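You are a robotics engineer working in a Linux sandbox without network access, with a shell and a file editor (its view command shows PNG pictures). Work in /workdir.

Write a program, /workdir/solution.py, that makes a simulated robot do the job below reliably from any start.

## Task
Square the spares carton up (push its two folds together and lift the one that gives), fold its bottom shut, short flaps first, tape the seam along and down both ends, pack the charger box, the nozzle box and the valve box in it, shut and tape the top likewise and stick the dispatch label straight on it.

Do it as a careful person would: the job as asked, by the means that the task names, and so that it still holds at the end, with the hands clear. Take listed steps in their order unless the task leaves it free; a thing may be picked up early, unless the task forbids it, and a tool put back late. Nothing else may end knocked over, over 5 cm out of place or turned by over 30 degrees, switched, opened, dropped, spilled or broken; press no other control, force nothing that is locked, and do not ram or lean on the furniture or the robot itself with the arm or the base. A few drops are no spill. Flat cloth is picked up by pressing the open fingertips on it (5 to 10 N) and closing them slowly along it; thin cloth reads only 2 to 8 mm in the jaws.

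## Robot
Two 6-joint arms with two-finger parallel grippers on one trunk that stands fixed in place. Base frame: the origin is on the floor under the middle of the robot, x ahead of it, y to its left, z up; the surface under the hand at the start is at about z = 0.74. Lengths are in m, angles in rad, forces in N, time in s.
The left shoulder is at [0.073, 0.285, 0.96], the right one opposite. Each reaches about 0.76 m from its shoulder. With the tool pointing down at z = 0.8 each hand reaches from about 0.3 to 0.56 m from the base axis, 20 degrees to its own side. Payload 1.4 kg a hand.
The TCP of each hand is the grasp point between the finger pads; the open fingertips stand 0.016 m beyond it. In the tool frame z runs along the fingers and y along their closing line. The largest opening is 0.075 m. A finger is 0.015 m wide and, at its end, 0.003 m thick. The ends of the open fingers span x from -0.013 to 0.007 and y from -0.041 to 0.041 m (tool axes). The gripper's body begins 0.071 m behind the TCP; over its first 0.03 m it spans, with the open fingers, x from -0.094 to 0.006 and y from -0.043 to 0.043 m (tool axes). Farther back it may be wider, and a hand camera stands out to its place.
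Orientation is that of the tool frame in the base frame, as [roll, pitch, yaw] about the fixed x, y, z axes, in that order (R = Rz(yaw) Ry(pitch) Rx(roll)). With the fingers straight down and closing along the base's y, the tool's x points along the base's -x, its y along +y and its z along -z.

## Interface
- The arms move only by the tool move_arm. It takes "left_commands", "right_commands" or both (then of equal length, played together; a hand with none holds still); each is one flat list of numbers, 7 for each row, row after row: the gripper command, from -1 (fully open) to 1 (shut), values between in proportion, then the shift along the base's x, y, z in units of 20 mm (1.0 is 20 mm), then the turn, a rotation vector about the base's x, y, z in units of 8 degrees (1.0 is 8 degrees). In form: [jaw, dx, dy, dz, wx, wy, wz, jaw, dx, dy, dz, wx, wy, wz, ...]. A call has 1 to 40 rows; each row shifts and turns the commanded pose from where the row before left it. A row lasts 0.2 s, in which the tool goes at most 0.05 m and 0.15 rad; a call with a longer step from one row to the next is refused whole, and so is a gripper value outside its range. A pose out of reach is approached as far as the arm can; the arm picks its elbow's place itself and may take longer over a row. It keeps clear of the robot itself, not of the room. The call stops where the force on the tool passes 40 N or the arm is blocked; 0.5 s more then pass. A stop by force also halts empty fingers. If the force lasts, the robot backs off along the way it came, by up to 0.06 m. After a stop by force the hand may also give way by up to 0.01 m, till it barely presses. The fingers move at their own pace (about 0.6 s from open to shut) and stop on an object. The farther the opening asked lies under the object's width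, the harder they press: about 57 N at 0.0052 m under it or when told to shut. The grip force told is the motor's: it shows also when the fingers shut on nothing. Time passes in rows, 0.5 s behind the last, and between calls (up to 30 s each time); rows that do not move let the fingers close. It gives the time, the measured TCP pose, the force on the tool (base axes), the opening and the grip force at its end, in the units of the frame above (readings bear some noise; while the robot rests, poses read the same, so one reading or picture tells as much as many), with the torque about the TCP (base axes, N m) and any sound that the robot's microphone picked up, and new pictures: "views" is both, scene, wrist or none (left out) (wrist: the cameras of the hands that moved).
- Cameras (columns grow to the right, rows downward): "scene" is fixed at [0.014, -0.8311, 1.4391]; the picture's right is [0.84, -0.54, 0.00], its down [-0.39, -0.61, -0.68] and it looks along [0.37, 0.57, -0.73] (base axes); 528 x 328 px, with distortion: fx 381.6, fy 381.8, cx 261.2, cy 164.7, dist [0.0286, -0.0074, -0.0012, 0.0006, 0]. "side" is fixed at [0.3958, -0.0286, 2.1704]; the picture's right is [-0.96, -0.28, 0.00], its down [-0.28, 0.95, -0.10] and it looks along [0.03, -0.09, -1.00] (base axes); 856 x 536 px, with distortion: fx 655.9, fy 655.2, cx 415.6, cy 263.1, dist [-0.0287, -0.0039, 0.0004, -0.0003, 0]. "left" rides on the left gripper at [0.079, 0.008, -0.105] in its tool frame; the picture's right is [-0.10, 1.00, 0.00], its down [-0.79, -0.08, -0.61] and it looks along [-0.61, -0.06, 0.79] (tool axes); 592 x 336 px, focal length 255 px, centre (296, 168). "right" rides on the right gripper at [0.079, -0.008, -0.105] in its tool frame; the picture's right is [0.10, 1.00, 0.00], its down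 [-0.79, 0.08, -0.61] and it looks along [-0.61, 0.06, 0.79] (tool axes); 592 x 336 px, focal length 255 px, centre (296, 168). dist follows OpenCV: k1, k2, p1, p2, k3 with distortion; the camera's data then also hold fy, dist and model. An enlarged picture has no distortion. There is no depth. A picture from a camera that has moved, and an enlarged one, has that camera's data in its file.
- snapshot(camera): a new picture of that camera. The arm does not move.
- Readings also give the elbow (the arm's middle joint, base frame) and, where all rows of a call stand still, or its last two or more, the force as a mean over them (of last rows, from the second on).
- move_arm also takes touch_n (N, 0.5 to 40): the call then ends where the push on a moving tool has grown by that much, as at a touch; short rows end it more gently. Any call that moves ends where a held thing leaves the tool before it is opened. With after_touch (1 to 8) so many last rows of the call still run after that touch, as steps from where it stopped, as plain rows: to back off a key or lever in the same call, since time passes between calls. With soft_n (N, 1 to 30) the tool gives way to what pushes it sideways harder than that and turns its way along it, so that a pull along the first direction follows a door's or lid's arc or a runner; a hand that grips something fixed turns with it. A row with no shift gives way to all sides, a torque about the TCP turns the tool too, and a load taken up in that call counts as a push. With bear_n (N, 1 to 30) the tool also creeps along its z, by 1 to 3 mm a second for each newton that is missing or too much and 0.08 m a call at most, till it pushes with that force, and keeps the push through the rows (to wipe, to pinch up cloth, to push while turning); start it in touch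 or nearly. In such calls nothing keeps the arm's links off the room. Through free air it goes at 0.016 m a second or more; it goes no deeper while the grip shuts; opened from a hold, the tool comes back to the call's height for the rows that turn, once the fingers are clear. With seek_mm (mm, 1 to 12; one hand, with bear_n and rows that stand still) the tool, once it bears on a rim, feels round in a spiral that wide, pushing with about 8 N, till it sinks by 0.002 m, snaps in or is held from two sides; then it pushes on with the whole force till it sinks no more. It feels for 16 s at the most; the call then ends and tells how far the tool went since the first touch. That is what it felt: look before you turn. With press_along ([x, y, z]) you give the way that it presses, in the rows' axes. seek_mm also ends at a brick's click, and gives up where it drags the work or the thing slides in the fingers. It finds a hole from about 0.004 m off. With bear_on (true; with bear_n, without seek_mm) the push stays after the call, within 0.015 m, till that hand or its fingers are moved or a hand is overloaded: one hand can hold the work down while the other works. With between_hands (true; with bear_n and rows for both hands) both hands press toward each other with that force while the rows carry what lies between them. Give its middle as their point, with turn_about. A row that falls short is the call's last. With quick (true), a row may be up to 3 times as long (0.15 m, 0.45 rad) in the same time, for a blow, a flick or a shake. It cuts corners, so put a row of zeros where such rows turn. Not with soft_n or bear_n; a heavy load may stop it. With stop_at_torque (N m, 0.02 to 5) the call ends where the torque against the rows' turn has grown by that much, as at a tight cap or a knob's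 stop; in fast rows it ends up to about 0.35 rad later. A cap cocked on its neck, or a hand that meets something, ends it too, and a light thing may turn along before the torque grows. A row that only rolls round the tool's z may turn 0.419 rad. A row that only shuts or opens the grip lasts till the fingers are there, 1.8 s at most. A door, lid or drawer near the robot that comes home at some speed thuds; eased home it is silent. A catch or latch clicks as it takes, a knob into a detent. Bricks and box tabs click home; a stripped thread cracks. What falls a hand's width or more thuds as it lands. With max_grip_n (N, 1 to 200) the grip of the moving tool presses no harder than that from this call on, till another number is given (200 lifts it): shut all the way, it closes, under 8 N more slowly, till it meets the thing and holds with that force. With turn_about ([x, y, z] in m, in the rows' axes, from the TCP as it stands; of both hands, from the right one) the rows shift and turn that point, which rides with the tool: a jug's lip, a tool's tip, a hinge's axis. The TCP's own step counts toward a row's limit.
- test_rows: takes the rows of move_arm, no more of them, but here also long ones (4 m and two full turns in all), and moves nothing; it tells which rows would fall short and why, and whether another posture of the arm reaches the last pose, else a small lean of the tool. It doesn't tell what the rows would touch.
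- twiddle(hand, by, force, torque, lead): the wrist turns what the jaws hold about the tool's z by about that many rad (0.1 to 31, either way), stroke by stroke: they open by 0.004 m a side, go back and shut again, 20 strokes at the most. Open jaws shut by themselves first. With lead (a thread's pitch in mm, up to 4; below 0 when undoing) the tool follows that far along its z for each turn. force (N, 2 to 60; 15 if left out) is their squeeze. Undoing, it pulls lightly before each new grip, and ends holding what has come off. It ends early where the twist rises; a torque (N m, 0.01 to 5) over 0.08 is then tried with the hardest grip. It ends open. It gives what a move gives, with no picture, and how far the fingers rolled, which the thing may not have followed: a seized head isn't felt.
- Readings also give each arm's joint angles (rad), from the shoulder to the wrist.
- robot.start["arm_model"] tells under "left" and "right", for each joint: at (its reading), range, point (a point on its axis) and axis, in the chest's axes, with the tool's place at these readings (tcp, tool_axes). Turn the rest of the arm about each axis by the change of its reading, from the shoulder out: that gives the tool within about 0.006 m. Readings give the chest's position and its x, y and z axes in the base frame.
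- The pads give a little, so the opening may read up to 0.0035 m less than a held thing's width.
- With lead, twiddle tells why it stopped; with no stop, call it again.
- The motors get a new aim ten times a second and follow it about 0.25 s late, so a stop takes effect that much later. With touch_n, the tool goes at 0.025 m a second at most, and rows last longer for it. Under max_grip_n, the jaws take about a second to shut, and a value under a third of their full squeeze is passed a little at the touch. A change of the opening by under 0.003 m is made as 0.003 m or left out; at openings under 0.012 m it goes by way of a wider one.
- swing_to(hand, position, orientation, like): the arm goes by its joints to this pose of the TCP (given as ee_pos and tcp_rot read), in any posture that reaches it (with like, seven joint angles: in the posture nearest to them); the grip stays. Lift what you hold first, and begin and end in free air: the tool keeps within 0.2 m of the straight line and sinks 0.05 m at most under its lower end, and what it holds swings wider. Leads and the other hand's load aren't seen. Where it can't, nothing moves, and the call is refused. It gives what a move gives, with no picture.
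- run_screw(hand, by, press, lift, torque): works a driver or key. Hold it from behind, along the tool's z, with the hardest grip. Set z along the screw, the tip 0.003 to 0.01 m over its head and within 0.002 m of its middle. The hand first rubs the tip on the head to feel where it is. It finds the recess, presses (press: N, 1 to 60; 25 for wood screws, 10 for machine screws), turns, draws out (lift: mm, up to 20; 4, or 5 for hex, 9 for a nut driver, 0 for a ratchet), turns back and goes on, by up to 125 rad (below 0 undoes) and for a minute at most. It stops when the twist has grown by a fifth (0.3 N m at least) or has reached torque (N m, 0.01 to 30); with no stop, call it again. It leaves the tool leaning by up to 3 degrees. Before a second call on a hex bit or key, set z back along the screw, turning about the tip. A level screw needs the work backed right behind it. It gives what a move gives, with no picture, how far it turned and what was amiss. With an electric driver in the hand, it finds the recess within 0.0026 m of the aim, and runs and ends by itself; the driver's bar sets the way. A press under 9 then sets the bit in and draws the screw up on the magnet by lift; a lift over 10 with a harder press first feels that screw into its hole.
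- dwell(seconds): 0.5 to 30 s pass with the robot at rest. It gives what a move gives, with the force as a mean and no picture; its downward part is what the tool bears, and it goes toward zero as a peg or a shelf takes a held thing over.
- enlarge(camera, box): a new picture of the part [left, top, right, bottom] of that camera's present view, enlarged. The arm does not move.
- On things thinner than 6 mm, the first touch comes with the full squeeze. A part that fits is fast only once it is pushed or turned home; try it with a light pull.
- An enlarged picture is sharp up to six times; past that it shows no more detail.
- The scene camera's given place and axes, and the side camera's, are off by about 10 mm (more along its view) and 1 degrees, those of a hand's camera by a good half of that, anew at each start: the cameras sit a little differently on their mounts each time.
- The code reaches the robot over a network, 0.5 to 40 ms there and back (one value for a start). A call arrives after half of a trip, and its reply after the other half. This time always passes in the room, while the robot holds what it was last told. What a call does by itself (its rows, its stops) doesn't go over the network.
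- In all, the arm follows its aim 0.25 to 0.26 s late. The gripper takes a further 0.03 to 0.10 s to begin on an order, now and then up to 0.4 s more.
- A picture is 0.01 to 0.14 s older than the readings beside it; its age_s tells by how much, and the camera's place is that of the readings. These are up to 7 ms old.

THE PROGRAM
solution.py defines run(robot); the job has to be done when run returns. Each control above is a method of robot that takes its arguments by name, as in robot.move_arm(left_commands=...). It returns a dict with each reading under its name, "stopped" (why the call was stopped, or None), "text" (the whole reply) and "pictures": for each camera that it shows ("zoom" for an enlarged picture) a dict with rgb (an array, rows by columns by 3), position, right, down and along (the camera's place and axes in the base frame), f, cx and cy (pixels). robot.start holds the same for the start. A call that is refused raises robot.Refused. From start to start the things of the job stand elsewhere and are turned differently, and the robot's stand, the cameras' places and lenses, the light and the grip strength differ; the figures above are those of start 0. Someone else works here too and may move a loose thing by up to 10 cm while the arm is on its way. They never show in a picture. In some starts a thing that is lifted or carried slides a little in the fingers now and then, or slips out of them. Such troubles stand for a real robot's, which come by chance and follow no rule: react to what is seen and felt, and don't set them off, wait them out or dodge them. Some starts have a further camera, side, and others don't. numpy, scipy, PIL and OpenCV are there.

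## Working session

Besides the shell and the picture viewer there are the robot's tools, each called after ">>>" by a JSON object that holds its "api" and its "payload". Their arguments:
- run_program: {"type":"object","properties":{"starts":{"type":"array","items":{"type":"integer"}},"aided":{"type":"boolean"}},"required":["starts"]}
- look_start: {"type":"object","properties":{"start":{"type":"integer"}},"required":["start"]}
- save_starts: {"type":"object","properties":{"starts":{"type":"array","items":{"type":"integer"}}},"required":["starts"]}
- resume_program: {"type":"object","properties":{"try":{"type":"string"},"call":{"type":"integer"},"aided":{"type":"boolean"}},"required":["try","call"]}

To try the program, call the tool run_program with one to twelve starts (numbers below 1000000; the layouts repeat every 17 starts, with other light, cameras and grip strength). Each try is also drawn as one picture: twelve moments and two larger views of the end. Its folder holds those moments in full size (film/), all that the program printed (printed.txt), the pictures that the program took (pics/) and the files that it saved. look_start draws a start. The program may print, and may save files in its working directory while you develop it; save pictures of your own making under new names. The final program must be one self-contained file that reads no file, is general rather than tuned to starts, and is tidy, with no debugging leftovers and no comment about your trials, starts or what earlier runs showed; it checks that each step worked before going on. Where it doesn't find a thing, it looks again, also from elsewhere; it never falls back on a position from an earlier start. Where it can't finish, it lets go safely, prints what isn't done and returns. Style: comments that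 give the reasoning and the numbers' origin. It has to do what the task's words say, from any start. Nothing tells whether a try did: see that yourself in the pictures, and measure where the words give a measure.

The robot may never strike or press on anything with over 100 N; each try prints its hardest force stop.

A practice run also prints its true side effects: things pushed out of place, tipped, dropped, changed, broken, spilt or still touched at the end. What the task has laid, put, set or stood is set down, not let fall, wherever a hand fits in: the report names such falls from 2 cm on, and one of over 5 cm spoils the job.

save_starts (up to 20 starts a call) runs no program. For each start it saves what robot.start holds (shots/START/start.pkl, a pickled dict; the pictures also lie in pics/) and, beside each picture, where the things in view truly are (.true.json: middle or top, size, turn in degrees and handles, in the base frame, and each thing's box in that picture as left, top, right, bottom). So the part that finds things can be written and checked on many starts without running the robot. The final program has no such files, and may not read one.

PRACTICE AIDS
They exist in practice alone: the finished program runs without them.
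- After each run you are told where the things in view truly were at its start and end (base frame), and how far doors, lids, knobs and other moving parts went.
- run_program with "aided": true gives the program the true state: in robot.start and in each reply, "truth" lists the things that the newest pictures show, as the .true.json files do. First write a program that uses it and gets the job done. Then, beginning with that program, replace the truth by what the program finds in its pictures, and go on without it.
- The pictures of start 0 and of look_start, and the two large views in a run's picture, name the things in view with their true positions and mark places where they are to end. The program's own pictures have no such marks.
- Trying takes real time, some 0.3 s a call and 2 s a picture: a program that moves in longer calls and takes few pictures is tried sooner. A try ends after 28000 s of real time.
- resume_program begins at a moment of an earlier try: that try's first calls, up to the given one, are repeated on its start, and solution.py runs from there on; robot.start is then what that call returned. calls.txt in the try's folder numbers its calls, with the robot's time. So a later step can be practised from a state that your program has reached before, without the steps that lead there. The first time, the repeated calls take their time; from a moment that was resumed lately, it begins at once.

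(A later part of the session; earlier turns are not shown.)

>>> {"api": "run_program", "payload": {"starts": [0,7,8,4,9,10], "aided": true}}

```text
start 0: the program ran to its end; ended at 1187 s after 776 calls; force stops 0; side effects: none; picture: runs/085_start0/film.png
truly, at the start (base frame, m): spares carton middle [0.322, -0.272, 0.742], turned -80.0 degrees; charger box middle [0.295, -0.054, 0.76], turned 86.0 degrees; spares carton inside top [0.278, -0.28, 0.828], turned -80.0 degrees; nozzle box middle [0.295, 0.219, 0.756], turned 100.0 degrees; valve box middle [0.3, 0.092, 0.758], turned -172.0 degrees; dispatch label middle [0.508, 0.052, 0.815], turned -117.0 degrees; spares carton left wall middle [0.316, -0.238, 0.749], turned to 2.0 degrees (shut 90.0, open 0.0); spares carton left bottom flap middle [0.227, -0.253, 0.749], turned to 0.0 degrees (shut 90.0, open 0.0); spares carton front bottom flap middle [0.23, -0.289, 0.742], turned to 0.0 degrees (shut 90.0, open 0.0); spares carton left top flap middle [0.405, -0.222, 0.749], turned to 0.0 degrees (shut 90.0, open 0.0); spares carton front top flap middle [0.415, -0.256, 0.742], turned to 0.0 degrees (shut 90.0, open 0.0); spares carton back wall middle [0.351, -0.44, 0.752], turned to 178.0 degrees (shut 90.0, open 0.0); spares carton back bottom flap middle [0.259, -0.456, 0.752], turned to 0.0 degrees (shut 90.0, open 0.0); spares carton back top flap middle [0.444, -0.424, 0.752], turned to 0.0 degrees (shut 90.0, open 0.0); spares carton right wall middle [0.357, -0.475, 0.745], turned to 2.0 degrees (shut 90.0, open 0.0); spares carton right bottom flap middle [0.269, -0.49, 0.745], turned to -0.0 degrees (shut 90.0, open 0.0)
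truly, at the end (base frame, m): spares carton middle [0.41, -0.236, 0.915], turned -71.0 degrees; charger box middle [0.295, -0.054, 0.76], turned 86.0 degrees; nozzle box middle [0.295, 0.219, 0.756], turned 100.0 degrees; valve box middle [0.3, 0.092, 0.758], turned -172.0 degrees; dispatch label middle [0.508, 0.052, 0.815], turned -117.0 degrees; spares carton front top flap middle [0.321, -0.266, 0.916], turned to -0.3 degrees (shut 90.0, open 0.0); spares carton right top flap middle [0.363, -0.38, 0.829], turned to 0.3 degrees (shut 90.0, open 0.0); spares carton left top flap middle [0.286, -0.15, 0.828], turned to 1.0 degrees (shut 90.0, open 0.0); spares carton back top flap middle [0.321, -0.266, 0.743], turned to 1.1 degrees (shut 90.0, open 0.0); spares carton right wall middle [0.449, -0.352, 0.828], turned to 89.9 degrees (shut 90.0, open 0.0); spares carton front bottom flap middle [0.458, -0.22, 0.872], turned to 90.2 degrees (shut 90.0, open 0.0); spares carton left wall middle [0.371, -0.12, 0.828], turned to 89.9 degrees (shut 90.0, open 0.0); spares carton right bottom flap middle [0.479, -0.296, 0.829], turned to 90.0 degrees (shut 90.0, open 0.0); spares carton left bottom flap middle [0.429, -0.147, 0.829], turned to 90.0 degrees (shut 90.0, open 0.0); spares carton back wall middle [0.41, -0.236, 0.742], turned to 90.1 degrees (shut 90.0, open 0.0); spares carton back bottom flap middle [0.458, -0.22, 0.785], turned to 90.3 degrees (shut 90.0, open 0.0)
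truly, parts that move: spares carton left wall turns from 90 (shut) to 0 (open) degrees: 2 at the start, 2 to 135 on the way, 89.9 at the end; spares carton left bottom flap turns from 90 (shut) to 0 (open) degrees: 0 at the start, -1.4 to 156.6 on the way, 90 at the end; spares carton front bottom flap turns from 90 (shut) to 0 (open) degrees: 0 at the start, -4.8 to 90.3 on the way, 90.2 at the end; spares carton left top flap turns from 90 (shut) to 0 (open) degrees: 0 at the start, 0 to 1.4 on the way, 1 at the end; spares carton front top flap turns from 90 (shut) to 0 (open) degrees: 0 at the start, -3.1 to 4.6 on the way, -0.3 at the end; spares carton back wall turns from 90 (shut) to 0 (open) degrees: 178 at the start, 45 to 178 on the way, 90.1 at the end; spares carton back bottom flap turns from 90 (shut) to 0 (open) degrees: 0 at the start, -28.3 to 90.3 on the way, 90.3 at the end; spares carton back top flap turns from 90 (shut) to 0 (open) degrees: 0 at the start, -0.4 to 4.3 on the way, 1.1 at the end
shut: a move was stopped: stopped in row 2 (left hand): the arm was blocked; the commanded pose is now the measured one
stand_up: the flap was missed
stand_up: the flap was missed
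stand_up: the flap was missed
stand_up: the flap was missed
stand_up: the flap was missed

start 7: the program ran to its end; ended at 1386 s after 947 calls; force stops 0; side effects: spares charger was dropped, not set down; charger box was let fall 18 cm into its place; picture: runs/085_start7/film.png
truly, at the start (base frame, m): spares carton middle [0.356, -0.132, 0.742], turned -76.0 degrees; charger box middle [0.205, 0.171, 0.76], turned -97.0 degrees; spares carton inside top [0.312, -0.143, 0.828], turned -76.0 degrees; nozzle box middle [0.425, 0.226, 0.756], turned -19.0 degrees; valve box middle [0.565, 0.156, 0.758], turned 74.0 degrees; dispatch label middle [0.364, 0.084, 0.815], turned -92.0 degrees; spares carton left bottom flap middle [0.26, -0.12, 0.749], turned to 0.0 degrees (shut 90.0, open 0.0); spares carton left wall middle [0.347, -0.098, 0.749], turned to 2.0 degrees (shut 90.0, open 0.0); spares carton front bottom flap middle [0.265, -0.155, 0.742], turned to 0.0 degrees (shut 90.0, open 0.0); spares carton left top flap middle [0.434, -0.076, 0.749], turned to 0.0 degrees (shut 90.0, open 0.0); spares carton front top flap middle [0.447, -0.109, 0.742], turned to 0.0 degrees (shut 90.0, open 0.0); label feeder middle [0.39, 0.084, 0.777], turned -92.0 degrees; spares carton back bottom flap middle [0.307, -0.32, 0.752], turned to 0.0 degrees (shut 90.0, open 0.0); spares carton back wall middle [0.398, -0.296, 0.752], turned to 178.0 degrees (shut 90.0, open 0.0); spares carton back top flap middle [0.488, -0.273, 0.752], turned to 0.0 degrees (shut 90.0, open 0.0); carton leaflet middle [0.656, -0.246, 0.873], turned -91.0 degrees
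truly, at the end (base frame, m): spares carton middle [0.462, -0.167, 0.792], turned -63.0 degrees; charger box middle [0.313, -0.006, 0.792], turned 89.0 degrees; spares carton inside top [0.384, -0.206, 0.748], turned -63.0 degrees; nozzle box middle [0.425, 0.226, 0.756], turned -19.0 degrees; valve box middle [0.565, 0.156, 0.758], turned 74.0 degrees; dispatch label middle [0.364, 0.084, 0.815], turned -92.0 degrees; spares carton back top flap middle [0.31, -0.25, 0.886], turned to 1.1 degrees (shut 90.0, open 0.0); spares carton back wall middle [0.309, -0.251, 0.792], turned to 92.2 degrees (shut 90.0, open 0.0); spares carton right top flap middle [0.44, -0.317, 0.882], turned to 1.4 degrees (shut 90.0, open 0.0); spares carton left top flap middle [0.331, -0.101, 0.882], turned to 1.3 degrees (shut 90.0, open 0.0); spares carton back bottom flap middle [0.348, -0.231, 0.742], turned to 90.3 degrees (shut 90.0, open 0.0); spares carton right wall middle [0.44, -0.318, 0.792], turned to 87.8 degrees (shut 90.0, open 0.0); spares carton front top flap middle [0.462, -0.167, 0.886], turned to -0.2 degrees (shut 90.0, open 0.0); spares carton left wall middle [0.331, -0.1, 0.792], turned to 87.8 degrees (shut 90.0, open 0.0); spares carton right bottom flap middle [0.419, -0.28, 0.746], turned to 90.0 degrees (shut 90.0, open 0.0); spares carton left bottom flap middle [0.352, -0.138, 0.746], turned to 90.0 degrees (shut 90.0, open 0.0)
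truly, parts that move: spares carton left bottom flap turns from 90 (shut) to 0 (open) degrees: 0 at the start, 0 to 157.5 on the way, 90 at the end; spares carton left wall turns from 90 (shut) to 0 (open) degrees: 2 at the start, 2 to 135 on the way, 87.8 at the end; spares carton front bottom flap turns from 90 (shut) to 0 (open) degrees: 0 at the start, -4.8 to 90.3 on the way, 90.1 at the end; spares carton left top flap turns from 90 (shut) to 0 (open) degrees: 0 at the start, 0 to 1.3 on the way, 1.3 at the end; spares carton front top flap turns from 90 (shut) to 0 (open) degrees: 0 at the start, -3.6 to 2.6 on the way, -0.2 at the end; spares carton back bottom flap turns from 90 (shut) to 0 (open) degrees: 0 at the start, -28.4 to 90.4 on the way, 90.3 at the end; spares carton back wall turns from 90 (shut) to 0 (open) degrees: 178 at the start, 45 to 178 on the way, 92.2 at the end; spares carton back top flap turns from 90 (shut) to 0 (open) degrees: 0 at the start, 0 to 3.3 on the way, 1.1 at the end
pack_box: a move was stopped: stopped in row 18 (right hand): the held thing left the tool; the commanded pose is now the measured one
pack_box: there is no room to move the charger box
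pack_box: there is no room to move the charger box
pack_box: the charger box is not where it was
pack_box: the charger box is not where it was
pack_box: the charger box is not where it was

start 8: the program ran to its end; ended at 1815 s after 1281 calls; force stops 0; side effects: none; picture: runs/085_start8/film.png
truly, at the start (base frame, m): spares carton middle [0.292, -0.15, 0.742], turned -64.0 degrees; charger box middle [0.525, 0.242, 0.76], turned -161.0 degrees; spares carton inside top [0.252, -0.17, 0.828], turned -64.0 degrees; nozzle box middle [0.248, 0.149, 0.756], turned 68.0 degrees; valve box middle [0.347, 0.23, 0.758], turned 90.0 degrees; dispatch label middle [0.381, 0.084, 0.815], turned -86.0 degrees; label feeder middle [0.407, 0.086, 0.777], turned -86.0 degrees; spares carton front top flap middle [0.377, -0.11, 0.742], turned to 0.0 degrees (shut 90.0, open 0.0); spares carton left wall middle [0.277, -0.119, 0.749], turned to 2.0 degrees (shut 90.0, open 0.0); spares carton left top flap middle [0.358, -0.08, 0.749], turned to 0.0 degrees (shut 90.0, open 0.0); spares carton back wall middle [0.366, -0.303, 0.752], turned to 178.0 degrees (shut 90.0, open 0.0); spares carton back top flap middle [0.45, -0.263, 0.752], turned to 0.0 degrees (shut 90.0, open 0.0); spares carton front bottom flap middle [0.208, -0.191, 0.742], turned to 0.0 degrees (shut 90.0, open 0.0); spares carton left bottom flap middle [0.196, -0.158, 0.749], turned to 0.0 degrees (shut 90.0, open 0.0); spares carton right wall middle [0.381, -0.335, 0.745], turned to 2.0 degrees (shut 90.0, open 0.0); spares carton back bottom flap middle [0.281, -0.344, 0.752], turned to 0.0 degrees (shut 90.0, open 0.0)
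truly, at the end (base frame, m): spares carton middle [0.432, -0.173, 0.792], turned -64.0 degrees; dispatch label middle [0.383, 0.084, 0.815], turned -86.0 degrees; spares carton back top flap middle [0.316, -0.233, 0.843], turned to 90.2 degrees (shut 90.0, open 0.0); spares carton back wall middle [0.277, -0.251, 0.792], turned to 90.8 degrees (shut 90.0, open 0.0); spares carton right top flap middle [0.388, -0.283, 0.839], turned to 89.9 degrees (shut 90.0, open 0.0); spares carton left top flap middle [0.32, -0.141, 0.837], turned to 92.6 degrees (shut 90.0, open 0.0); spares carton front top flap middle [0.393, -0.192, 0.843], turned to 90.1 degrees (shut 90.0, open 0.0); spares carton right wall middle [0.408, -0.322, 0.792], turned to 89.2 degrees (shut 90.0, open 0.0); spares carton left wall middle [0.301, -0.103, 0.792], turned to 89.2 degrees (shut 90.0, open 0.0); label feeder middle [0.407, 0.086, 0.777], turned -86.0 degrees
truly, parts that move: spares carton front top flap turns from 90 (shut) to 0 (open) degrees: 0 at the start, -12.5 to 90.3 on the way, 90.1 at the end; spares carton left wall turns from 90 (shut) to 0 (open) degrees: 2 at the start, 2 to 135 on the way, 89.2 at the end; spares carton left top flap turns from 90 (shut) to 0 (open) degrees: 0 at the start, -1.4 to 159 on the way, 92.6 at the end; spares carton back wall turns from 90 (shut) to 0 (open) degrees: 178 at the start, 45 to 178 on the way, 90.8 at the end; spares carton back top flap turns from 90 (shut) to 0 (open) degrees: 0 at the start, -4.6 to 90.3 on the way, 90.2 at the end; spares carton front bottom flap turns from 90 (shut) to 0 (open) degrees: 0 at the start, -11.3 to 90.4 on the way, 90 at the end; spares carton left bottom flap turns from 90 (shut) to 0 (open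) degrees: 0 at the start, 0 to 161.2 on the way, 91.9 at the end; spares carton right wall turns from 90 (shut) to 0 (open) degrees: 2 at the start, 2 to 135 on the way, 89.2 at the end
stick_label: the label is not in the fingers
stick_label: the label is not in the fingers
stick_label: the label is not in the fingers
stick_label: the label is not in the fingers
stick_label: the label is not in the fingers
stick_label: the label is not in the fingers

start 4: the program ran to its end; ended at 1729 s after 1311 calls; force stops 0; side effects: none; picture: runs/085_start4/film.png
truly, at the start (base frame, m): charger box middle [0.402, 0.14, 0.76], turned -97.0 degrees; spares carton inside top [0.484, -0.135, 0.828], turned -99.0 degrees; nozzle box middle [0.519, 0.137, 0.756], turned -25.0 degrees; valve box middle [0.545, 0.242, 0.758], turned 143.0 degrees; dispatch label middle [0.63, 0.07, 0.815], turned -90.0 degrees; spares carton front bottom flap middle [0.436, -0.127, 0.742], turned to 0.0 degrees (shut 90.0, open 0.0); spares carton left bottom flap middle [0.445, -0.093, 0.749], turned to 0.0 degrees (shut 90.0, open 0.0); spares carton back bottom flap middle [0.408, -0.294, 0.752], turned to 0.0 degrees (shut 90.0, open 0.0); spares carton right bottom flap middle [0.407, -0.33, 0.745], turned to -0.0 degrees (shut 90.0, open 0.0); spares carton left wall middle [0.534, -0.107, 0.749], turned to 2.0 degrees (shut 90.0, open 0.0); spares carton back wall middle [0.501, -0.309, 0.752], turned to 178.0 degrees (shut 90.0, open 0.0); spares carton right wall middle [0.495, -0.344, 0.745], turned to 2.0 degrees (shut 90.0, open 0.0); spares carton left top flap middle [0.623, -0.121, 0.749], turned to 0.0 degrees (shut 90.0, open 0.0); spares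 carton front top flap middle [0.621, -0.157, 0.742], turned to 0.0 degrees (shut 90.0, open 0.0); spares carton back top flap middle [0.594, -0.324, 0.752], turned to 0.0 degrees (shut 90.0, open 0.0); label feeder middle [0.656, 0.07, 0.777], turned -90.0 degrees
truly, at the end (base frame, m): spares carton middle [0.5, -0.175, 0.792], turned -64.0 degrees; dispatch label middle [0.462, -0.197, 0.845], turned -154.0 degrees; spares carton back top flap middle [0.383, -0.234, 0.843], turned to 90.2 degrees (shut 90.0, open 0.0); spares carton back wall middle [0.345, -0.253, 0.792], turned to 90.7 degrees (shut 90.0, open 0.0); spares carton right top flap middle [0.457, -0.285, 0.839], turned to 89.9 degrees (shut 90.0, open 0.0); spares carton left top flap middle [0.388, -0.143, 0.834], turned to 96.6 degrees (shut 90.0, open 0.0); spares carton front top flap middle [0.461, -0.194, 0.843], turned to 90.2 degrees (shut 90.0, open 0.0); spares carton left wall middle [0.368, -0.105, 0.792], turned to 89.3 degrees (shut 90.0, open 0.0); spares carton right wall middle [0.476, -0.323, 0.792], turned to 89.3 degrees (shut 90.0, open 0.0)
truly, parts that move: spares carton front bottom flap turns from 90 (shut) to 0 (open) degrees: 0 at the start, -4.8 to 90.4 on the way, 90 at the end; spares carton left bottom flap turns from 90 (shut) to 0 (open) degrees: 0 at the start, 0 to 159.7 on the way, 92.3 at the end; spares carton back bottom flap turns from 90 (shut) to 0 (open) degrees: 0 at the start, -15.4 to 90.3 on the way, 90 at the end; spares carton right bottom flap turns from 90 (shut) to 0 (open) degrees: -0 at the start, -0 to 153.1 on the way, 89.7 at the end; spares carton left wall turns from 90 (shut) to 0 (open) degrees: 2 at the start, 2 to 135 on the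 way, 89.3 at the end; spares carton back wall turns from 90 (shut) to 0 (open) degrees: 178 at the start, 45 to 178 on the way, 90.7 at the end; spares carton right wall turns from 90 (shut) to 0 (open) degrees: 2 at the start, 2 to 135 on the way, 89.3 at the end; spares carton left top flap turns from 90 (shut) to 0 (open) degrees: 0 at the start, 0 to 164 on the way, 96.6 at the end
seal: an arm fell short

start 9: the program ran to its end; ended at 2125 s after 1532 calls; force stops 0; side effects: valve box was let fall 2 cm into its place; picture: runs/085_start9/film.png
truly, at the start (base frame, m): spares carton middle [0.495, -0.235, 0.742], turned -90.0 degrees; charger box middle [0.421, 0.123, 0.76], turned 141.0 degrees; spares carton inside top [0.45, -0.235, 0.828], turned -90.0 degrees; nozzle box middle [0.486, 0.005, 0.756], turned 114.0 degrees; valve box middle [0.581, 0.149, 0.758], turned -85.0 degrees; dispatch label middle [0.63, -0.03, 0.815], turned -90.0 degrees; spares carton left bottom flap middle [0.405, -0.2, 0.749], turned to 0.0 degrees (shut 90.0, open 0.0); spares carton front bottom flap middle [0.401, -0.235, 0.742], turned to 0.0 degrees (shut 90.0, open 0.0); spares carton left wall middle [0.495, -0.2, 0.749], turned to 2.0 degrees (shut 90.0, open 0.0); spares carton back bottom flap middle [0.401, -0.405, 0.752], turned to 0.0 degrees (shut 90.0, open 0.0); spares carton right bottom flap middle [0.405, -0.44, 0.745], turned to -0.0 degrees (shut 90.0, open 0.0); spares carton back wall middle [0.495, -0.405, 0.752], turned to 178.0 degrees (shut 90.0, open 0.0); spares carton left top flap middle [0.585, -0.2, 0.749], turned to 0.0 degrees (shut 90.0, open 0.0); spares carton front top flap middle [0.589, -0.235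, 0.742], turned to 0.0 degrees (shut 90.0, open 0.0); spares carton right wall middle [0.495, -0.44, 0.745], turned to 2.0 degrees (shut 90.0, open 0.0); spares carton back top flap middle [0.589, -0.405, 0.752], turned to 0.0 degrees (shut 90.0, open 0.0)
truly, at the end (base frame, m): spares carton middle [0.495, -0.172, 0.792], turned -66.0 degrees; dispatch label middle [0.458, -0.197, 0.845], turned -156.0 degrees; spares carton back top flap middle [0.377, -0.228, 0.843], turned to 90.1 degrees (shut 90.0, open 0.0); spares carton back wall middle [0.338, -0.246, 0.792], turned to 90.8 degrees (shut 90.0, open 0.0); spares carton right top flap middle [0.449, -0.281, 0.839], turned to 90.0 degrees (shut 90.0, open 0.0); spares carton left top flap middle [0.384, -0.138, 0.837], turned to 92.5 degrees (shut 90.0, open 0.0); spares carton front top flap middle [0.456, -0.19, 0.843], turned to 90.2 degrees (shut 90.0, open 0.0); spares carton right wall middle [0.467, -0.32, 0.792], turned to 89.2 degrees (shut 90.0, open 0.0); spares carton left wall middle [0.366, -0.098, 0.792], turned to 89.2 degrees (shut 90.0, open 0.0)
truly, parts that move: spares carton left bottom flap turns from 90 (shut) to 0 (open) degrees: 0 at the start, 0 to 151.4 on the way, 89.7 at the end; spares carton front bottom flap turns from 90 (shut) to 0 (open) degrees: 0 at the start, -5.1 to 90.3 on the way, 90 at the end; spares carton left wall turns from 90 (shut) to 0 (open) degrees: 2 at the start, 2 to 135 on the way, 89.2 at the end; spares carton back bottom flap turns from 90 (shut) to 0 (open) degrees: 0 at the start, -7.1 to 90.3 on the way, 90 at the end; spares carton right bottom flap turns from 90 (shut) to 0 (open) degrees: -0 at the start, -0.6 to 139 on the way, 89.7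 at the end; spares carton back wall turns from 90 (shut) to 0 (open) degrees: 178 at the start, 45 to 178 on the way, 90.8 at the end; spares carton left top flap turns from 90 (shut) to 0 (open) degrees: 0 at the start, 0 to 157 on the way, 92.5 at the end; spares carton front top flap turns from 90 (shut) to 0 (open) degrees: 0 at the start, -4.1 to 90.3 on the way, 90.2 at the end
square: a move was stopped: stopped in row 13 (left hand): the arm was blocked (hand on something outside); the commanded pose is now the measured one
shut: a flap is stuck
shut: a flap is stuck
shut: a flap is stuck
seal: the gun is not where it was

start 10: the program ran to its end; ended at 1576 s after 1201 calls; force stops 0; side effects: none; picture: runs/085_start10/film.png
truly, at the start (base frame, m): spares carton middle [0.445, -0.135, 0.742], turned -90.0 degrees; charger box middle [0.581, 0.213, 0.76], turned -68.0 degrees; spares carton inside top [0.4, -0.135, 0.828], turned -90.0 degrees; nozzle box middle [0.454, 0.089, 0.756], turned -167.0 degrees; valve box middle [0.403, 0.227, 0.758], turned -20.0 degrees; dispatch label middle [0.58, 0.07, 0.815], turned -90.0 degrees; spares carton front bottom flap middle [0.351, -0.135, 0.742], turned to 0.0 degrees (shut 90.0, open 0.0); spares carton left bottom flap middle [0.355, -0.1, 0.749], turned to 0.0 degrees (shut 90.0, open 0.0); spares carton back bottom flap middle [0.351, -0.305, 0.752], turned to 0.0 degrees (shut 90.0, open 0.0); spares carton left wall middle [0.445, -0.1, 0.749], turned to 2.0 degrees (shut 90.0, open 0.0); spares carton back wall middle [0.445, -0.305, 0.752], turned to 178.0 degrees (shut 90.0, open 0.0); spares carton front top flap middle [0.539, -0.135, 0.742], turned to 0.0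 degrees (shut 90.0, open 0.0); spares carton left top flap middle [0.535, -0.1, 0.749], turned to 0.0 degrees (shut 90.0, open 0.0); spares carton back top flap middle [0.539, -0.305, 0.752], turned to 0.0 degrees (shut 90.0, open 0.0); label feeder middle [0.606, 0.07, 0.777], turned -90.0 degrees; red tape gun middle [0.479, -0.576, 0.769], turned 10.0 degrees
truly, at the end (base frame, m): spares carton middle [0.469, -0.185, 0.792], turned -63.0 degrees; dispatch label middle [0.435, -0.211, 0.845], turned -153.0 degrees; spares carton back top flap middle [0.353, -0.245, 0.843], turned to 90.2 degrees (shut 90.0, open 0.0); spares carton back wall middle [0.314, -0.265, 0.792], turned to 90.6 degrees (shut 90.0, open 0.0); spares carton right top flap middle [0.427, -0.295, 0.839], turned to 90.0 degrees (shut 90.0, open 0.0); spares carton left top flap middle [0.356, -0.154, 0.833], turned to 97.6 degrees (shut 90.0, open 0.0); spares carton front top flap middle [0.43, -0.204, 0.843], turned to 90.3 degrees (shut 90.0, open 0.0); spares carton left wall middle [0.337, -0.116, 0.792], turned to 89.4 degrees (shut 90.0, open 0.0); spares carton right wall middle [0.447, -0.333, 0.792], turned to 89.4 degrees (shut 90.0, open 0.0)
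truly, parts that move: spares carton front bottom flap turns from 90 (shut) to 0 (open) degrees: 0 at the start, -5.2 to 90.3 on the way, 90 at the end; spares carton left bottom flap turns from 90 (shut) to 0 (open) degrees: 0 at the start, -0.8 to 156 on the way, 89.7 at the end; spares carton back bottom flap turns from 90 (shut) to 0 (open) degrees: 0 at the start, -27.4 to 90.3 on the way, 90 at the end; spares carton left wall turns from 90 (shut) to 0 (open) degrees: 2 at the start, 2 to 135 on the way, 89.4 at the end; spares carton back wall turns from 90 (shut) to 0 (open) degrees: 178 at the start, 45 to 178 on the way, 90.6 at the end; spares carton front top flap turns from 90 (shut) to 0 (open) degrees: 0 at the start, -11.7 to 90.3 on the way, 90.3 at the end; spares carton left top flap turns from 90 (shut) to 0 (open) degrees: 0 at the start, 0 to 165.4 on the way, 97.6 at the end; spares carton back top flap turns from 90 (shut) to 0 (open) degrees: 0 at the start, -5.1 to 90.3 on the way, 90.2 at the end
shut: a flap is stuck
```

```bash
cd /workdir; dev/V 085
```

```text
085_start0: survey@81 square@124 stand_up@143
  !278 a move was stopped: stopped in row 2 (left hand): the arm was blocked; the commanded pose is now the measured one push_short:1874, press:1711, move:456, play:410
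   RECOVERED@304 shut@462 seal@603 lay_down@625
  !633 the flap was missed attempt:2717, stand_up:1669
   RECOVERED@658
  !667 the flap was missed attempt:2717, stand_up:1669
   RECOVERED@692
  !701 the flap was missed attempt:2717, stand_up:1669
   RECOVERED@726
  !735 the flap was missed attempt:2717, stand_up:1669
   RECOVERED@760
  !769 the flap was missed attempt:2717, stand_up:1669
   GAVE UP@776 cpu 128@776 1187s
085_start10: survey@68 square@101 stand_up@120
  !171 a flap is stuck shut:1922, start_short:1859, push_short:1874, press:1722
   RECOVERED@197 shut@465 seal@645 lay_down@667 stand_up@686 charger@749 nozzle@783 valve@825 shut@1007 seal@1121 take_labe@1141 stick_lab@1163 tidy_gun@1194 tidy_gun@1200 END [] gun -3,6,2(0.57 180)@1201 cpu 162@1201 1576s
085_start4: survey@69 square@112 stand_up@132 shut@448
  !544 an arm fell short roll:2108, move:456, play:413, fell_short:424
   RECOVERED@608 seal@729 lay_down@751 stand_up@770 charger@804 nozzle@867 valve@930 shut@1116 seal@1234 take_labe@1254 stick_lab@1276 tidy_gun@1305 tidy_gun@1310 END [] gun 6,4,1(0.70 138)@1311 cpu 160@1311 1729s
085_start7: survey@68 square@163 stand_up@182 shut@447 seal@561 lay_down@583 stand_up@602 (thud 650)
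  !650 a move was stopped: stopped in row 18 (right hand): the held thing left the tool; the commanded pose is now the measured one pack_box:2422, travel:1051, travel:565, play:
   RECOVERED@691
  !705 there is no room to move the charger box attempt:2717, pack_box:2414, require:1088
   RECOVERED@746
  !760 there is no room to move the charger box attempt:2717, pack_box:2414, require:1088
   RECOVERED@801
  !820 the charger box is not where it was attempt:2717, pack_box:2415, take_box:2362, glance:1306
   RECOVERED@861
  !880 the charger box is not where it was attempt:2717, pack_box:2415, take_box:2362, glance:1306
   RECOVERED@921
  !940 the charger box is not where it was attempt:2717, pack_box:2415, take_box:2362, glance:1306
   GAVE UP@947 cpu 203@947 1386s
085_start8: survey@69 square@147 stand_up@166 shut@477 seal@587 lay_down@609 stand_up@629 charger@663 nozzle@697 valve@732 shut@916 seal@1034 take_labe@1054
  !1064 the label is not in the fingers attempt:2717, stick_label:2598
   RECOVERED@1096
  !1106 the label is not in the fingers attempt:2717, stick_label:2598
   RECOVERED@1138
  !1148 the label is not in the fingers attempt:2717, stick_label:2598
   RECOVERED@1180
  !1190 the label is not in the fingers attempt:2717, stick_label:2598
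   RECOVERED@1222
  !1232 the label is not in the fingers attempt:2717, stick_label:2598
   RECOVERED@1264
  !1274 the label is not in the fingers attempt:2717, stick_label:2598
   GAVE UP@1281 cpu 210@1281 1815s
085_start9: survey@81
  !97 a move was stopped: stopped in row 13 (left hand): the arm was blocked (hand on something outside); the commanded pose is now the measured one square:1601, go:1569, move:
   RECOVERED@122 square@166 stand_up@185
  !236 a flap is stuck shut:1922, start_short:1859, push_short:1874, press:1722
   RECOVERED@262
  !312 a flap is stuck shut:1922, start_short:1859, push_short:1874, press:1722
   RECOVERED@338
  !389 a flap is stuck shut:1922, start_short:1859, push_short:1874, press:1722
   RECOVERED@415 shut@690 shut@743 seal@878 lay_down@900 stand_up@919 charger@953 nozzle@1016 valve@1079 shut@1263
  !1274 the gun is not where it was ready_gun:2069, shift_gun:2040, grip_gun:2016, glance:1306
   RECOVERED@1293 seal@1428 take_labe@1448 stick_lab@1470 tidy_gun@1501 tidy_gun@1525 tidy_gun@1531 END [] gun 13,6,1(0.56 170)@1532 cpu 235@1532 2125s
```

```bash
cd /workdir; cat src/g_flaps.py
```

```text
# ---------------------------------------------------------------------------------------------
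# Folding the flaps
# ---------------------------------------------------------------------------------------------

LONG_ANGLES = [-18, 0, 8, 17, 28, 40, 52, 64, 77, 90, 70, 35]


def on_flap(carton, name, R, reach, along, force):
    """Fingertips on a flap's outer face, reach from its hinge and along (u or w) from its middle, pushing it shut."""
    hinge, out, normal = carton.flap(name)
    return tip_at(hinge + out * reach + carton.wall(name)[1] * along - normal * 0.008, R, 0, normal * force)


def hand_options(toward, tilt, roll=0, span=(15, 8, 20)):
    """Tool axes round a favourite bearing, tilt and roll, up to two spans from it, each with a cost for how far off it is."""
    steps = np.stack(np.meshgrid(*[np.arange(-2, 3)] * 3), -1).reshape(-1, 3)
    return [(0.03 * step @ step, pointing(*(step * span + (toward, tilt, roll)))) for step in steps]


class Folder(Squarer):
    """Folds the upper flaps."""

    def press(self, **ways):
        """Take hands through waypoints that push. Creases differ in stiffness, and a fingertip that ran ahead of its flap
        would slide toward the hinge; so each push is corrected by how far the finger stays behind, before it goes on.
        A hand that pinches the carton holds against the pushes."""
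        extra, shift = dict.fromkeys(ways, 0.0), dict.fromkeys(ways, np.zeros(3))
        for stage in zip(*ways.values()):
            for _ in range(3):
                goals = {hand: Way(way.p + shift[hand], way.R, way.jaw, self.arms[hand].bearable(unit(way.push) * max(norm(way.push) + extra[hand], 0.5)))
                         for hand, way in zip(ways, stage)}
                against = -sum(way.push for way in goals.values()) * vec(1, 1, 0)
                self.rig.move(speed=0.06, **goals, **{hand: arm.here(push=against) for hand, arm in self.arms.items() if arm.holds() and hand not in ways and not arm.weight})
                misses, lags = {hand: self.arms[hand].miss() + shift[hand] for hand in ways}, []
                for hand, miss in misses.items():
                    arm, along = self.arms[hand], unit(goals[hand].push)
                    lags.append(-miss @ along)
                    extra[hand] = np.clip(extra[hand] + 0.7 * lags[-1] / (along @ arm.give(arm.q) @ along), -3, 5)
                    shift[hand] = np.clip(shift[hand] - 0.5 * (miss + along * lags[-1]), -0.012, 0.012)
                if max(map(norm, misses.values())) < 0.009:
                    break
            self.note(" .")
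            if max(lags) > 0.025 or max(map(norm, misses.values())) > 0.035:
                raise Trouble("a flap is stuck")

    @staticmethod
    def pinch(carton, along, slant, facing, name="near", angle=-5):
        """Open fingers round a flap's edge, slanted along it. The near flap is held a little outward, away from the short flaps' corners."""
        (hinge, out, _), edge = carton.flap(name, angle), carton.wall(name)[1]
        return Way(hinge + out * (FLAP - 0.016) + edge * along, frame(edge * sin(slant) - out * cos(slant), edge * facing), 0.045)

    def nip(self, hand):
        if self.rig.grip(hand, 0) < 0.0012:
            raise Trouble("a flap was missed")

    def unpinch(self, hand):
        if self.arms[hand].holds():
            self.rig.move(**{hand: self.arms[hand].here()})
            self.rig.grip(hand, 0.045)
            self.rig.move(**{hand: self.arms[hand].here().back(0.04).shifted(Z * 0.03)})

    def come_to(self, angles, pinch=False, **jobs):
        """Bring hands before their flaps, and give their waypoints for pushing the flaps through these angles and letting them back.
        A hand's job is its flap, contact(carton, axes, angle, pushing) that gives a waypoint, and the tool axes to choose from.
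        An empty carton slides at under 1 N, so for a single push the other hand may first pinch the near flap."""
        peak, other = np.argmax(angles), self.other(next(iter(jobs)))

        def stages():
            # The angles are for an upright flap; one that leans begins from where it is. The tube turns square about its near wall meanwhile.
            first = self.carton
            return [first.sheared(first.shear + (90 - first.shear) * ramp(i, 4, 6))
                    .but(**{name: a + first.values[name] * (1 - max(a, 0) / angles[peak]) * (i < peak) for name, _, _ in jobs.values()})
                    for i, a in enumerate(angles)]

        def path(hand, turns):
            return [jobs[hand][1](carton, R, a, 0 < i <= peak) for i, (carton, R, a) in enumerate(zip(cartons, turns, angles))]

        cartons, turns, goals = stages(), {}, {}
        beside = [other.here(0, other.push)] * 8 + [None] * len(angles) if other.push.any() else None
        for hand, (_, _, options) in jobs.items():
            turns[hand], ease = self.plan_turns(hand, lambda turns: path(hand, turns), options, cartons, beside)
            beside = path(hand, turns[hand])
            self.note("plan", hand, *dict.fromkeys("%d/%d" % (wrap(bearing(R[:, 2]) - self.carton.yaw), np.degrees(np.arccos(-R[2, 2]))) for R in turns[hand]), ease, truth=False)
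            self.require(ease, "push a flap")
        if not other.push.any():
            self.park(hand)
        if pinch:
            grip, ease = self.choose(lambda *grip: self.comfort(other.name, [self.pinch(self.carton, *grip)] * len(angles), "carton", touched=self.carton.blocks(), beside=beside),
                                     [(0, other.side * along, -other.side * slant, facing) for along in (0.06, 0.09) for slant in range(-20, 61, 10) for facing in (1, -1)])
            self.note("pinch", grip, ease, truth=False)
            self.require(ease, "hold the carton")
            self.travel(other.name, self.pinch(self.carton, *grip).back(0.05))
        for hand in jobs:
            self.travel(hand, path(hand, turns[hand])[0].back(0.02))
        self.glance("carton", *HANDS)
        cartons = stages()
        ways = {hand: path(hand, turns[hand]) for hand in jobs}
        self.rig.move(speed=0.06, **{hand: way[0] for hand, way in ways.items()}, **({other.name: self.pinch(self.carton, *grip)} if pinch else {}))
        self.rig.trim(*jobs)
        if pinch:
            self.nip(other.name)
        self.things["carton"] = cartons[peak].values
        return [way[1:] for way in ways.values()]

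    def let_back(self, rests, **ways):
        """Hands let their flaps spring back to about the angles in rests, and leave."""
        self.rig.move(speed=0.06, **{hand: ways[hand] + [ways[hand][-1].back(0.04)] if hand in ways else arm.here() for hand, arm in self.arms.items()})
        self.things["carton"] = dict(self.carton.values, **rests)
        for hand in HANDS:
            self.unpinch(hand)
        self.see_carton(hands=[])

    def take_flap(self, hand, name, stages, options):
        """Pinch a flap, with that of the options (cost, stage, grip) which has most room in the cartons that stages(stage) gives.
        Gives the hand's waypoints for these cartons, or none if there is no room."""
        def ways(stage, grip):
            return [(carton, self.pinch(carton, *grip, name, carton.values[name])) for carton in stages(stage)]

        def score(*option):
            (first, around), *rest = ways(*option)
            return min(self.comfort(hand, path, "carton", touched=carton.blocks(name), beside=beside)
                       for carton, path in [(first, [around.back(0.06), around])] + [(carton, [way.shifted(0, 0)]) for carton, way in rest])

        other = self.other(hand)
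        beside = [other.here(0, other.push)] if other.push.any() else None
        option, ease = self.choose(score, options)
        self.note("take flap", name, option[0] if np.isscalar(option[0]) else "", option[1], ease, truth=False)
        if ease < -0.3:
            return []
        if not beside:
            self.park(other.name)
        self.travel(hand, ways(*option)[0][1].back(0.06))
        self.glance("carton", hand)
        cartons, (around, *path) = zip(*ways(*option))
        self.rig.move(speed=0.06, **{hand: around})
        self.nip(hand)
        self.things["carton"] = cartons[-1].values
        return [way.shifted(0, 0) for way in path]

    def straighten(self):
        """If the standing carton has got away from the work spot, take it by a long flap and slide it back."""
        def stages(share):
            first = self.carton.values
            return [self.carton.but(**moved(first, part * share * apart(first, goal))) for part in (0, 0.33, 0.67, 1)]

        goal = self.standing(self.carton).values
        for hand, name in product(HANDS, LONGS):
            off = apart(self.carton.values, goal)
            if norm(off[:2]) < 0.045 and abs(off[2]) < 11:
                return
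            side = self.arms[hand].side
            options = [(2 - 2 * share + abs(along), share, (side * along, -side * slant, facing))
                       for share in (1, 0.6) for along in (0, 0.05, 0.09) for slant in range(-20, 81, 20) for facing in (1, -1)]
            path = self.take_flap(hand, name, stages, options)
            if path:
                self.rig.move(speed=0.04, swivel=15, wait=0.4, **{hand: path})
                self.unpinch(hand)
                self.see_carton(hands=[])

    def bend(self, name, depths):
        """Bend a flap in between the fingers, to the first of these depths for which there is room, and let it come back.
        Unlike a push, this puts no sideways force on the light carton; 2.5 N downward keep it from tipping."""
        def stages(depth):
            return [self.carton] + [self.carton.but(**{name: share * depth}) for share in (0.33, 0.67, 1, 0.75, 0.5)]

        hand = HANDS[name in SHORTS]
        places = product((-0.06, -0.09, -0.104), range(40, 91, 10)) if name in LONGS else product((-0.03, 0, 0.03), range(-10, 51, 10))
        path = self.take_flap(hand, name, stages, [(cost, depth, (*place, facing)) for place in places
                                                   for cost, depth in zip(np.linspace(0, 0.75, len(depths)), depths) for facing in (1, -1)])
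        if path:
            for part in (path[:3], path[3:]):
                self.rig.move(speed=0.05, swivel=22, wait=0.6, **{hand: [Way(way.p, way.R, 0, -2.5 * Z) for way in part]})
                self.note(" bent")
            self.unpinch(hand)
            self.see_carton(hands=[])

    def start_short(self):
        """Get the first short flap half way in. Till then the tube shears at a touch, and a push would wedge the flap's corner
        against a long flap. So it is first bent between the fingers, then pushed close to the held wall, where the push has no lever."""
        self.bend("right end", (60, 50))
        self.let_back({"right end": 50}, right=self.push_short("right", 95, -0.06))

    def push_short(self, hand, depth, along):
        """Press the short flap on this hand's side to that angle, so far along w from its middle; gives the waypoints for letting it back."""
        name, side, u, w = SHORTS[hand == "right"], self.arms[hand].side, self.carton.u, self.carton.w
        angles = [a for a in (-20, -3, 8, 18, 30, 43, 56, 70, 85, 100, 116, 132, 145) if a < depth - 6] + [depth]
        back = [a for a in (125, 100, 70, 45) if depth - 90 < a < depth]

        def contact(carton, R, angle, pushing):
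            reach = np.interp(carton.values[name], (33, 85), (0.068, 0.062))
            return on_flap(carton, name, R, reach, along, np.interp(angle, (0, 15, 150), (1, 3, 6)) * pushing)

        options = [(abs(ahead) / 60 + abs(lean - 30) / 200, turn(u, ahead) @ turn(w, side * lean) @ frame(-Z, facing * u))
                   for ahead in range(-6, 31, 6) for lean in range(0, 49, 8) for facing in (1, -1)]
        (ways,) = self.come_to(angles + back, pinch=True, **{hand: (name, contact, options)})
        self.press(**{hand: ways[:-len(back)]})
        return ways[-len(back):]

    def crease(self, hand):
        """Press a short flap far into the carton, so that it stays down: a crease keeps 0.65 of a bend beyond 15 degrees."""
        name = SHORTS[hand == "right"]
        back = self.push_short(hand, 156 + 2 * (self.carton.values[name] > 70), -0.012)
        self.rig.call("dwell", seconds=3)
        self.let_back({name: 88}, **{hand: back})

    def long_job(self, hand):
        """The left hand works along the far flap, the right hand from in front of the near one."""
        name, yaw = LONGS[hand == "left"], self.carton.yaw
        yields = np.clip(15 + 1.2 * self.carton.values[name], 15, 75)     # a flap that was bent before is springy as far as that

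        def contact(carton, R, angle, pushing):
            return on_flap(carton, name, R, 0.062 if hand == "left" else 0.066, self.arms[hand].side * 0.015,
                           np.interp(angle, (0, yields, 77, 90), (1, 3, 4, 7)) * pushing)

        return name, contact, hand_options(yaw + 8, 50, 0, (8, 7, 10)) if hand == "left" else hand_options(yaw + 125, 42)

    def fold_longs(self):
        """Fold both long flaps right down, at once so that the pushes cancel. Let go, they come half way back and keep the short flaps in."""
        left, right = self.come_to(LONG_ANGLES, **{hand: self.long_job(hand) for hand in HANDS})
        self.press(left=left[:-2], right=right[:-2])
        self.rig.call("dwell", seconds=5)       # a crease that is held takes a little more set
        self.let_back(dict.fromkeys(LONGS, 50), left=left[-2:], right=right[-2:])

    def latch(self):
        """With boxes under it, the right short flap cannot be creased. It is held down till the far flap has come over it."""
        self.push_short("right", 92, -0.03)     # off the middle, to leave room for the far flap
        self.unpinch("left")
        self.bend("far", (60, 50))
        (ways,) = self.come_to(LONG_ANGLES, left=self.long_job("left"))
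        self.press(left=ways[:7])
        self.things["carton"] = dict(self.carton.values, far=LONG_ANGLES[7])
        self.park("right")
        self.note("right off")
        self.press(left=ways[7:-2])
        self.let_back({"far": 50, "right end": 88}, left=ways[-2:])

    def shut(self):
        """Short flaps first, then the long ones, till those rest low enough for one hand to shut both."""
        def angle(name):
            return self.carton.values[name]

        self.straighten()
        if not self.carton.sealed and max(map(angle, SHORTS)) < 40:
            self.start_short()
        # Long flaps jam on a short one that stands up by over 5 degrees.
        for hand in ("left", "left", "right") if self.packed else ("right", "left") * 2:
            if angle(SHORTS[hand == "right"]) < 86.5 and angle("far") < 30:
                self.latch() if self.packed and hand == "right" else self.crease(hand)
        if min(map(angle, SHORTS)) < 75:
            raise Trouble("a short flap did not stay down")
        for name in LONGS[::-1]:
            if angle(name) < 20:
                self.bend(name, (75, 65, 55, 45))
        self.fold_longs()

    def hold_shut(self, beside):
        """The left hand's open fingertips come down astride the seam, shut both long flaps and keep them so.
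        It leaves room for the right hand to come to the waypoint beside."""
        def stages():
            first = min(self.carton.values[name] for name in LONGS)
            return [self.carton.but(**dict.fromkeys(LONGS, angle)) for angle in np.linspace(first, 90, 5)[[0, 0, 1, 2, 3, 4]]]

        def path(turns):
            ways = []
            for i, (carton, R) in enumerate(zip(stages(), turns)):
                hinge, out, _ = carton.flap("far")
                jaw = np.clip(WIDTH + 0.13 * out @ carton.w, 0.05, OPEN)
                height = hinge[2] + out[2] * (WIDTH - jaw) / 2 / -(out @ carton.w) + 0.007 + 0.03 * (i == 0)
                ways.append(tip_at(vec(*carton.centre[:2], height) - carton.u * 0.07, R, jaw, -Z * (0, 1, 4, 6, 8, 11)[i]))
            return ways

        options = [(tilt / 300, pointing(self.carton.yaw + off, tilt)) for off in (0, 8) for tilt in range(25, 66, 5)]
        turns, ease = self.plan_turns("left", path, options, stages(), [self.arms["right"].here(0)] * 5 + [beside])
        self.note("plan hold", *dict.fromkeys("%d/%d" % (wrap(bearing(R[:, 2]) - self.carton.yaw), np.degrees(np.arccos(-R[2, 2]))) for R in turns), ease, truth=False)
        self.require(ease, "hold the flaps shut")
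        self.travel("left", path(turns)[0])
        self.glance("carton", "left")
        self.rig.trim("left")
        self.press(left=path(turns)[1:])
        self.things["carton"] = stages()[-1].values
        self.glance("carton", "left")
        if self.arms["left"].tip()[2] > self.carton.top[2] + 0.012:
            raise Trouble("the long flaps are not shut")
```

```bash
cd /workdir; dev/G 085_start9 185 240 220; echo; dev/G 085_start10 120 172 220; echo; dev/G 085_start0 255 280 220
```

```text
185 see_carton carton 0 0 near 0 far -1 x 0.411 y -0.211 yaw -62 shear 86 (0.75 331) | sh 86 b -0,-0,1,-1.2 t 1.2,-,1,1.5 0.328,-0.248,0.876 yaw -62
185 DONE stand_up 0 
185 take flap 50 (-0.03, 30, -1) 0.676 
190 glance carton 0 0 near 0 far -2 x 0.410 y -0.212 yaw -62 shear 86 (0.88 249) | sh 86 b -0,-0,1,-1.2 t -,-0,1,1.5 0.328,-0.248,0.876 yaw -62
194  bent | sh 86 b -0,49,1,-1.2 t -,-0,1,1.4 0.328,-0.247,0.876 yaw -62 | r [1 3 0] [1 -1 -3]
196  bent | sh 86 b -0,24,1,-1.2 t -,-0,1,1.4 0.328,-0.246,0.876 yaw -62 | r [1 3 -1] [0 0 -2]
203 see_carton carton 0 24 near 0 far -2 x 0.410 y -0.208 yaw -62 shear 86 (0.77 187) | sh 86 b -0,23,1,-1.2 t -,-0,1,1.4 0.327,-0.246,0.876 yaw -62
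203 plan right 90/11 90/6 61/0 -90/6 0.347 
204 pinch [-0.09, 50, -1] 0.648 
210 glance carton 0 23 near 0 far -1 x 0.411 y -0.205 yaw -62 shear 86 (0.73 286) | sh 86 b -0,23,1,-1.2 t 1.2,-0,1,- 0.327,-0.246,0.876 yaw -62
215   | sh 86 b -0,25,-2.2,-1.2 t 1.2,-0,1,- 0.326,-0.247,0.877 yaw -63 tilt 88 | l [4 -8 7] [0 1 1] r [-2 4 -2] [-1 0 1]
217   | sh 87 b -0,31,-2.2,-1.2 t 1.2,-0,1,- 0.326,-0.247,0.877 yaw -63 tilt 88 | l [4 -8 7] [0 1 1] r [0 2 -2] [-1 1 1]
219   | sh 92 b -0,36,-2.2,-1.2 t 1.2,-0,1,- 0.326,-0.247,0.877 yaw -63 tilt 88 | l [4 -8 7] [0 1 1] r [0 1 -2] [-1 1 0]
222   | sh 97 b -0,39,-3.2,-1.2 t 1.2,-0,1.0,- 0.327,-0.246,0.877 yaw -63 tilt 89 | l [4 -9 7] [0 0 1] r [7 -1 -3] [-2 1 0]
224   | sh 97 b -0,45,-4.5,-1.2 t 1.2,-0,1.5,- 0.328,-0.246,0.877 yaw -63 | l [6 -8 7] [0 0 1] r [13 -2 0] [-3 2 -2]
228   | sh 97 b -0,46,-4.7,-1.2 t 1.2,-0,1.6,- 0.328,-0.246,0.877 yaw -63 | l [7 -8 7] [1 -1 2] r [26 -11 1] [-4 5 -8]
232   | sh 97 b -0,47,-4.7,-1.2 t 1.2,-0,1.6,- 0.328,-0.246,0.877 yaw -63 | l [6 -8 7] [0 0 2] r [38 -21 2] [-4 5 -9]
236   | sh 97 b -0,47,-4.8,-1.2 t 1.2,-0,1.6,- 0.328,-0.246,0.877 yaw -63 | l [6 -7 7] [-1 2 1] r [53 -31 0] [-5 6 -9]
236 trouble: a flap is stuck ['shut:1922', 'start_short:1859', 'push_short:1874', 'press:1722']

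120 see_carton carton 0 -1 near -1 far -8 x 0.372 y -0.200 yaw -63 shear 76 (0.64 312) | sh 76 b -1,-0,0,-8.4 t -0,0,1.3,- 0.296,-0.226,0.876 yaw -63
120 DONE stand_up 0 
120 take flap 60 (0, 40, -1) -0.045 
125 glance carton 0 -1 near -2 far -8 x 0.372 y -0.200 yaw -62 shear 76 (0.77 319) | sh 76 b -1,-0,0,-8.4 t -,0,1.3,1.3 0.296,-0.226,0.876 yaw -63
129  bent | sh 76 b -1,53,1.5,-16 t -,0,-1.1,1.6 0.303,-0.216,0.878 yaw -61 | r [6 12 7] [-1 -1 2]
131  bent | sh 78 b -1,30,1.4,-12 t -,0,2.2,1.1 0.300,-0.221,0.876 yaw -64 | r [0 2 1] [0 0 -3]
138 see_carton carton 0 26 near -4 far -8 x 0.381 y -0.194 yaw -63 shear 78 (0.61 226) | sh 78 b -1,26,1.4,-12 t -,0,1.7,1.1 0.301,-0.220,0.876 yaw -64
138 plan right 90/6 63/0 0.185 
139 pinch [-0.09, 50, -1] 0.493 
145 glance carton 4 26 near -2 far -8 x 0.381 y -0.194 yaw -64 shear 78 (0.60 297) | sh 78 b -1,26,1.4,-12 t -0,0,1.7,- 0.301,-0.220,0.876 yaw -64
150   | sh 78 b -0,26,-3.2,-12 t -0,0,1.1,- 0.300,-0.221,0.876 yaw -65 tilt 89 | l [0 -1 -1] [0 0 1] r [-1 3 0] [0 0 0]
152   | sh 82 b -0,32,-3.4,-12 t -0,0,1.1,- 0.300,-0.221,0.876 yaw -65 tilt 89 | l [1 -1 -1] [0 0 1] r [0 1 0] [0 1 -1]
154   | sh 87 b -0,37,-3.4,-12 t -0,0,1.1,- 0.301,-0.221,0.876 yaw -64 tilt 89 | l [1 -1 -1] [0 0 1] r [-2 1 0] [0 2 -2]
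156   | sh 93 b -0,43,-3.5,-12 t -0,0,1.1,- 0.301,-0.221,0.876 yaw -64 tilt 89 | l [1 -2 -1] [0 0 1] r [0 -1 0] [-1 2 -3]
159   | sh 97 b -0,46,-4.5,-12 t -0,0,2.0,- 0.301,-0.221,0.876 yaw -64 | l [1 -1 -1] [0 0 1] r [8 -3 0] [-2 2 -3]
163   | sh 97 b -0,48,-4.8,-12 t -0,0,2.2,- 0.301,-0.221,0.876 yaw -64 | l [1 -2 -1] [1 -2 1] r [21 -14 0] [-3 6 -9]
167   | sh 97 b -0,49,-4.9,-12 t -0,0,2.1,- 0.301,-0.221,0.876 yaw -64 | l [1 -1 -1] [0 0 1] r [32 -21 2] [-4 6 -10]
171   | sh 97 b -0,49,-4.9,-12 t -0,0,2.1,- 0.300,-0.221,0.876 yaw -64 | l [0 -1 -1] [0 1 1] r [42 -30 2] [-4 6 -10]
171 trouble: a flap is stuck ['shut:1922', 'start_short:1859', 'push_short:1874', 'press:1722']

258   | sh 87 b -0,82,-4.4,-12 t 1.0,0,0,- 0.286,-0.280,0.876 yaw -67 | l [1 -4 3] [0 0 0] r [2 2 -2] [-1 0 2]
260   | sh 87 b 5.1,82,-4.4,-12 t 1.0,0,0,- 0.286,-0.280,0.876 yaw -67 | l [-2 1 -2] [1 -1 0] r [2 2 -2] [-1 1 2]
262   | sh 87 b 12,82,-4.4,-12 t 1.0,0,0,- 0.287,-0.280,0.877 yaw -67 | l [-2 3 -4] [1 -3 0] r [2 3 -2] [-1 2 2]
265   | sh 87 b 21,82,-4.4,-12 t 1.0,0,0,- 0.289,-0.281,0.877 yaw -68 | l [-2 2 -3] [2 -4 -2] r [2 2 -2] [-2 3 1]
267   | sh 87 b 36,82,-4.7,-12 t 1.0,0,1,- 0.289,-0.281,0.877 yaw -68 | l [-1 -3 -5] [1 -2 -2] r [2 2 -2] [-2 3 1]
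269   | sh 87 b 46,82,-4.7,-12 t 1.0,0,1,- 0.289,-0.281,0.877 yaw -68 | l [-1 -4 -1] [1 -1 -3] r [2 1 -1] [-1 2 2]
271   | sh 87 b 60,82,-4.7,-12 t 1.0,-,1,1.1 0.289,-0.281,0.876 yaw -68 | l [0 -8 1] [0 0 -4] r [3 1 -1] [-1 1 1]
273   | sh 87 b 76,82,-4.7,-12 t 1.0,-,1,1.1 0.289,-0.281,0.876 yaw -68 | l [2 -8 1] [-1 2 -4] r [3 1 -2] [-1 0 2]
277   | sh 87 b 77,82,-4.7,-12 t 1.0,-,1,1.1 0.289,-0.281,0.876 yaw -68 | l [2 -7 15] [0 1 -11] r [2 -1 -2] [0 -1 1]
278 trouble: a move was stopped: stopped in row 2 (left hand): the arm was blocked; the commanded pose is now the measured one ['push_short:1874', 'press:1711', 'move:456', 'play:410']
```

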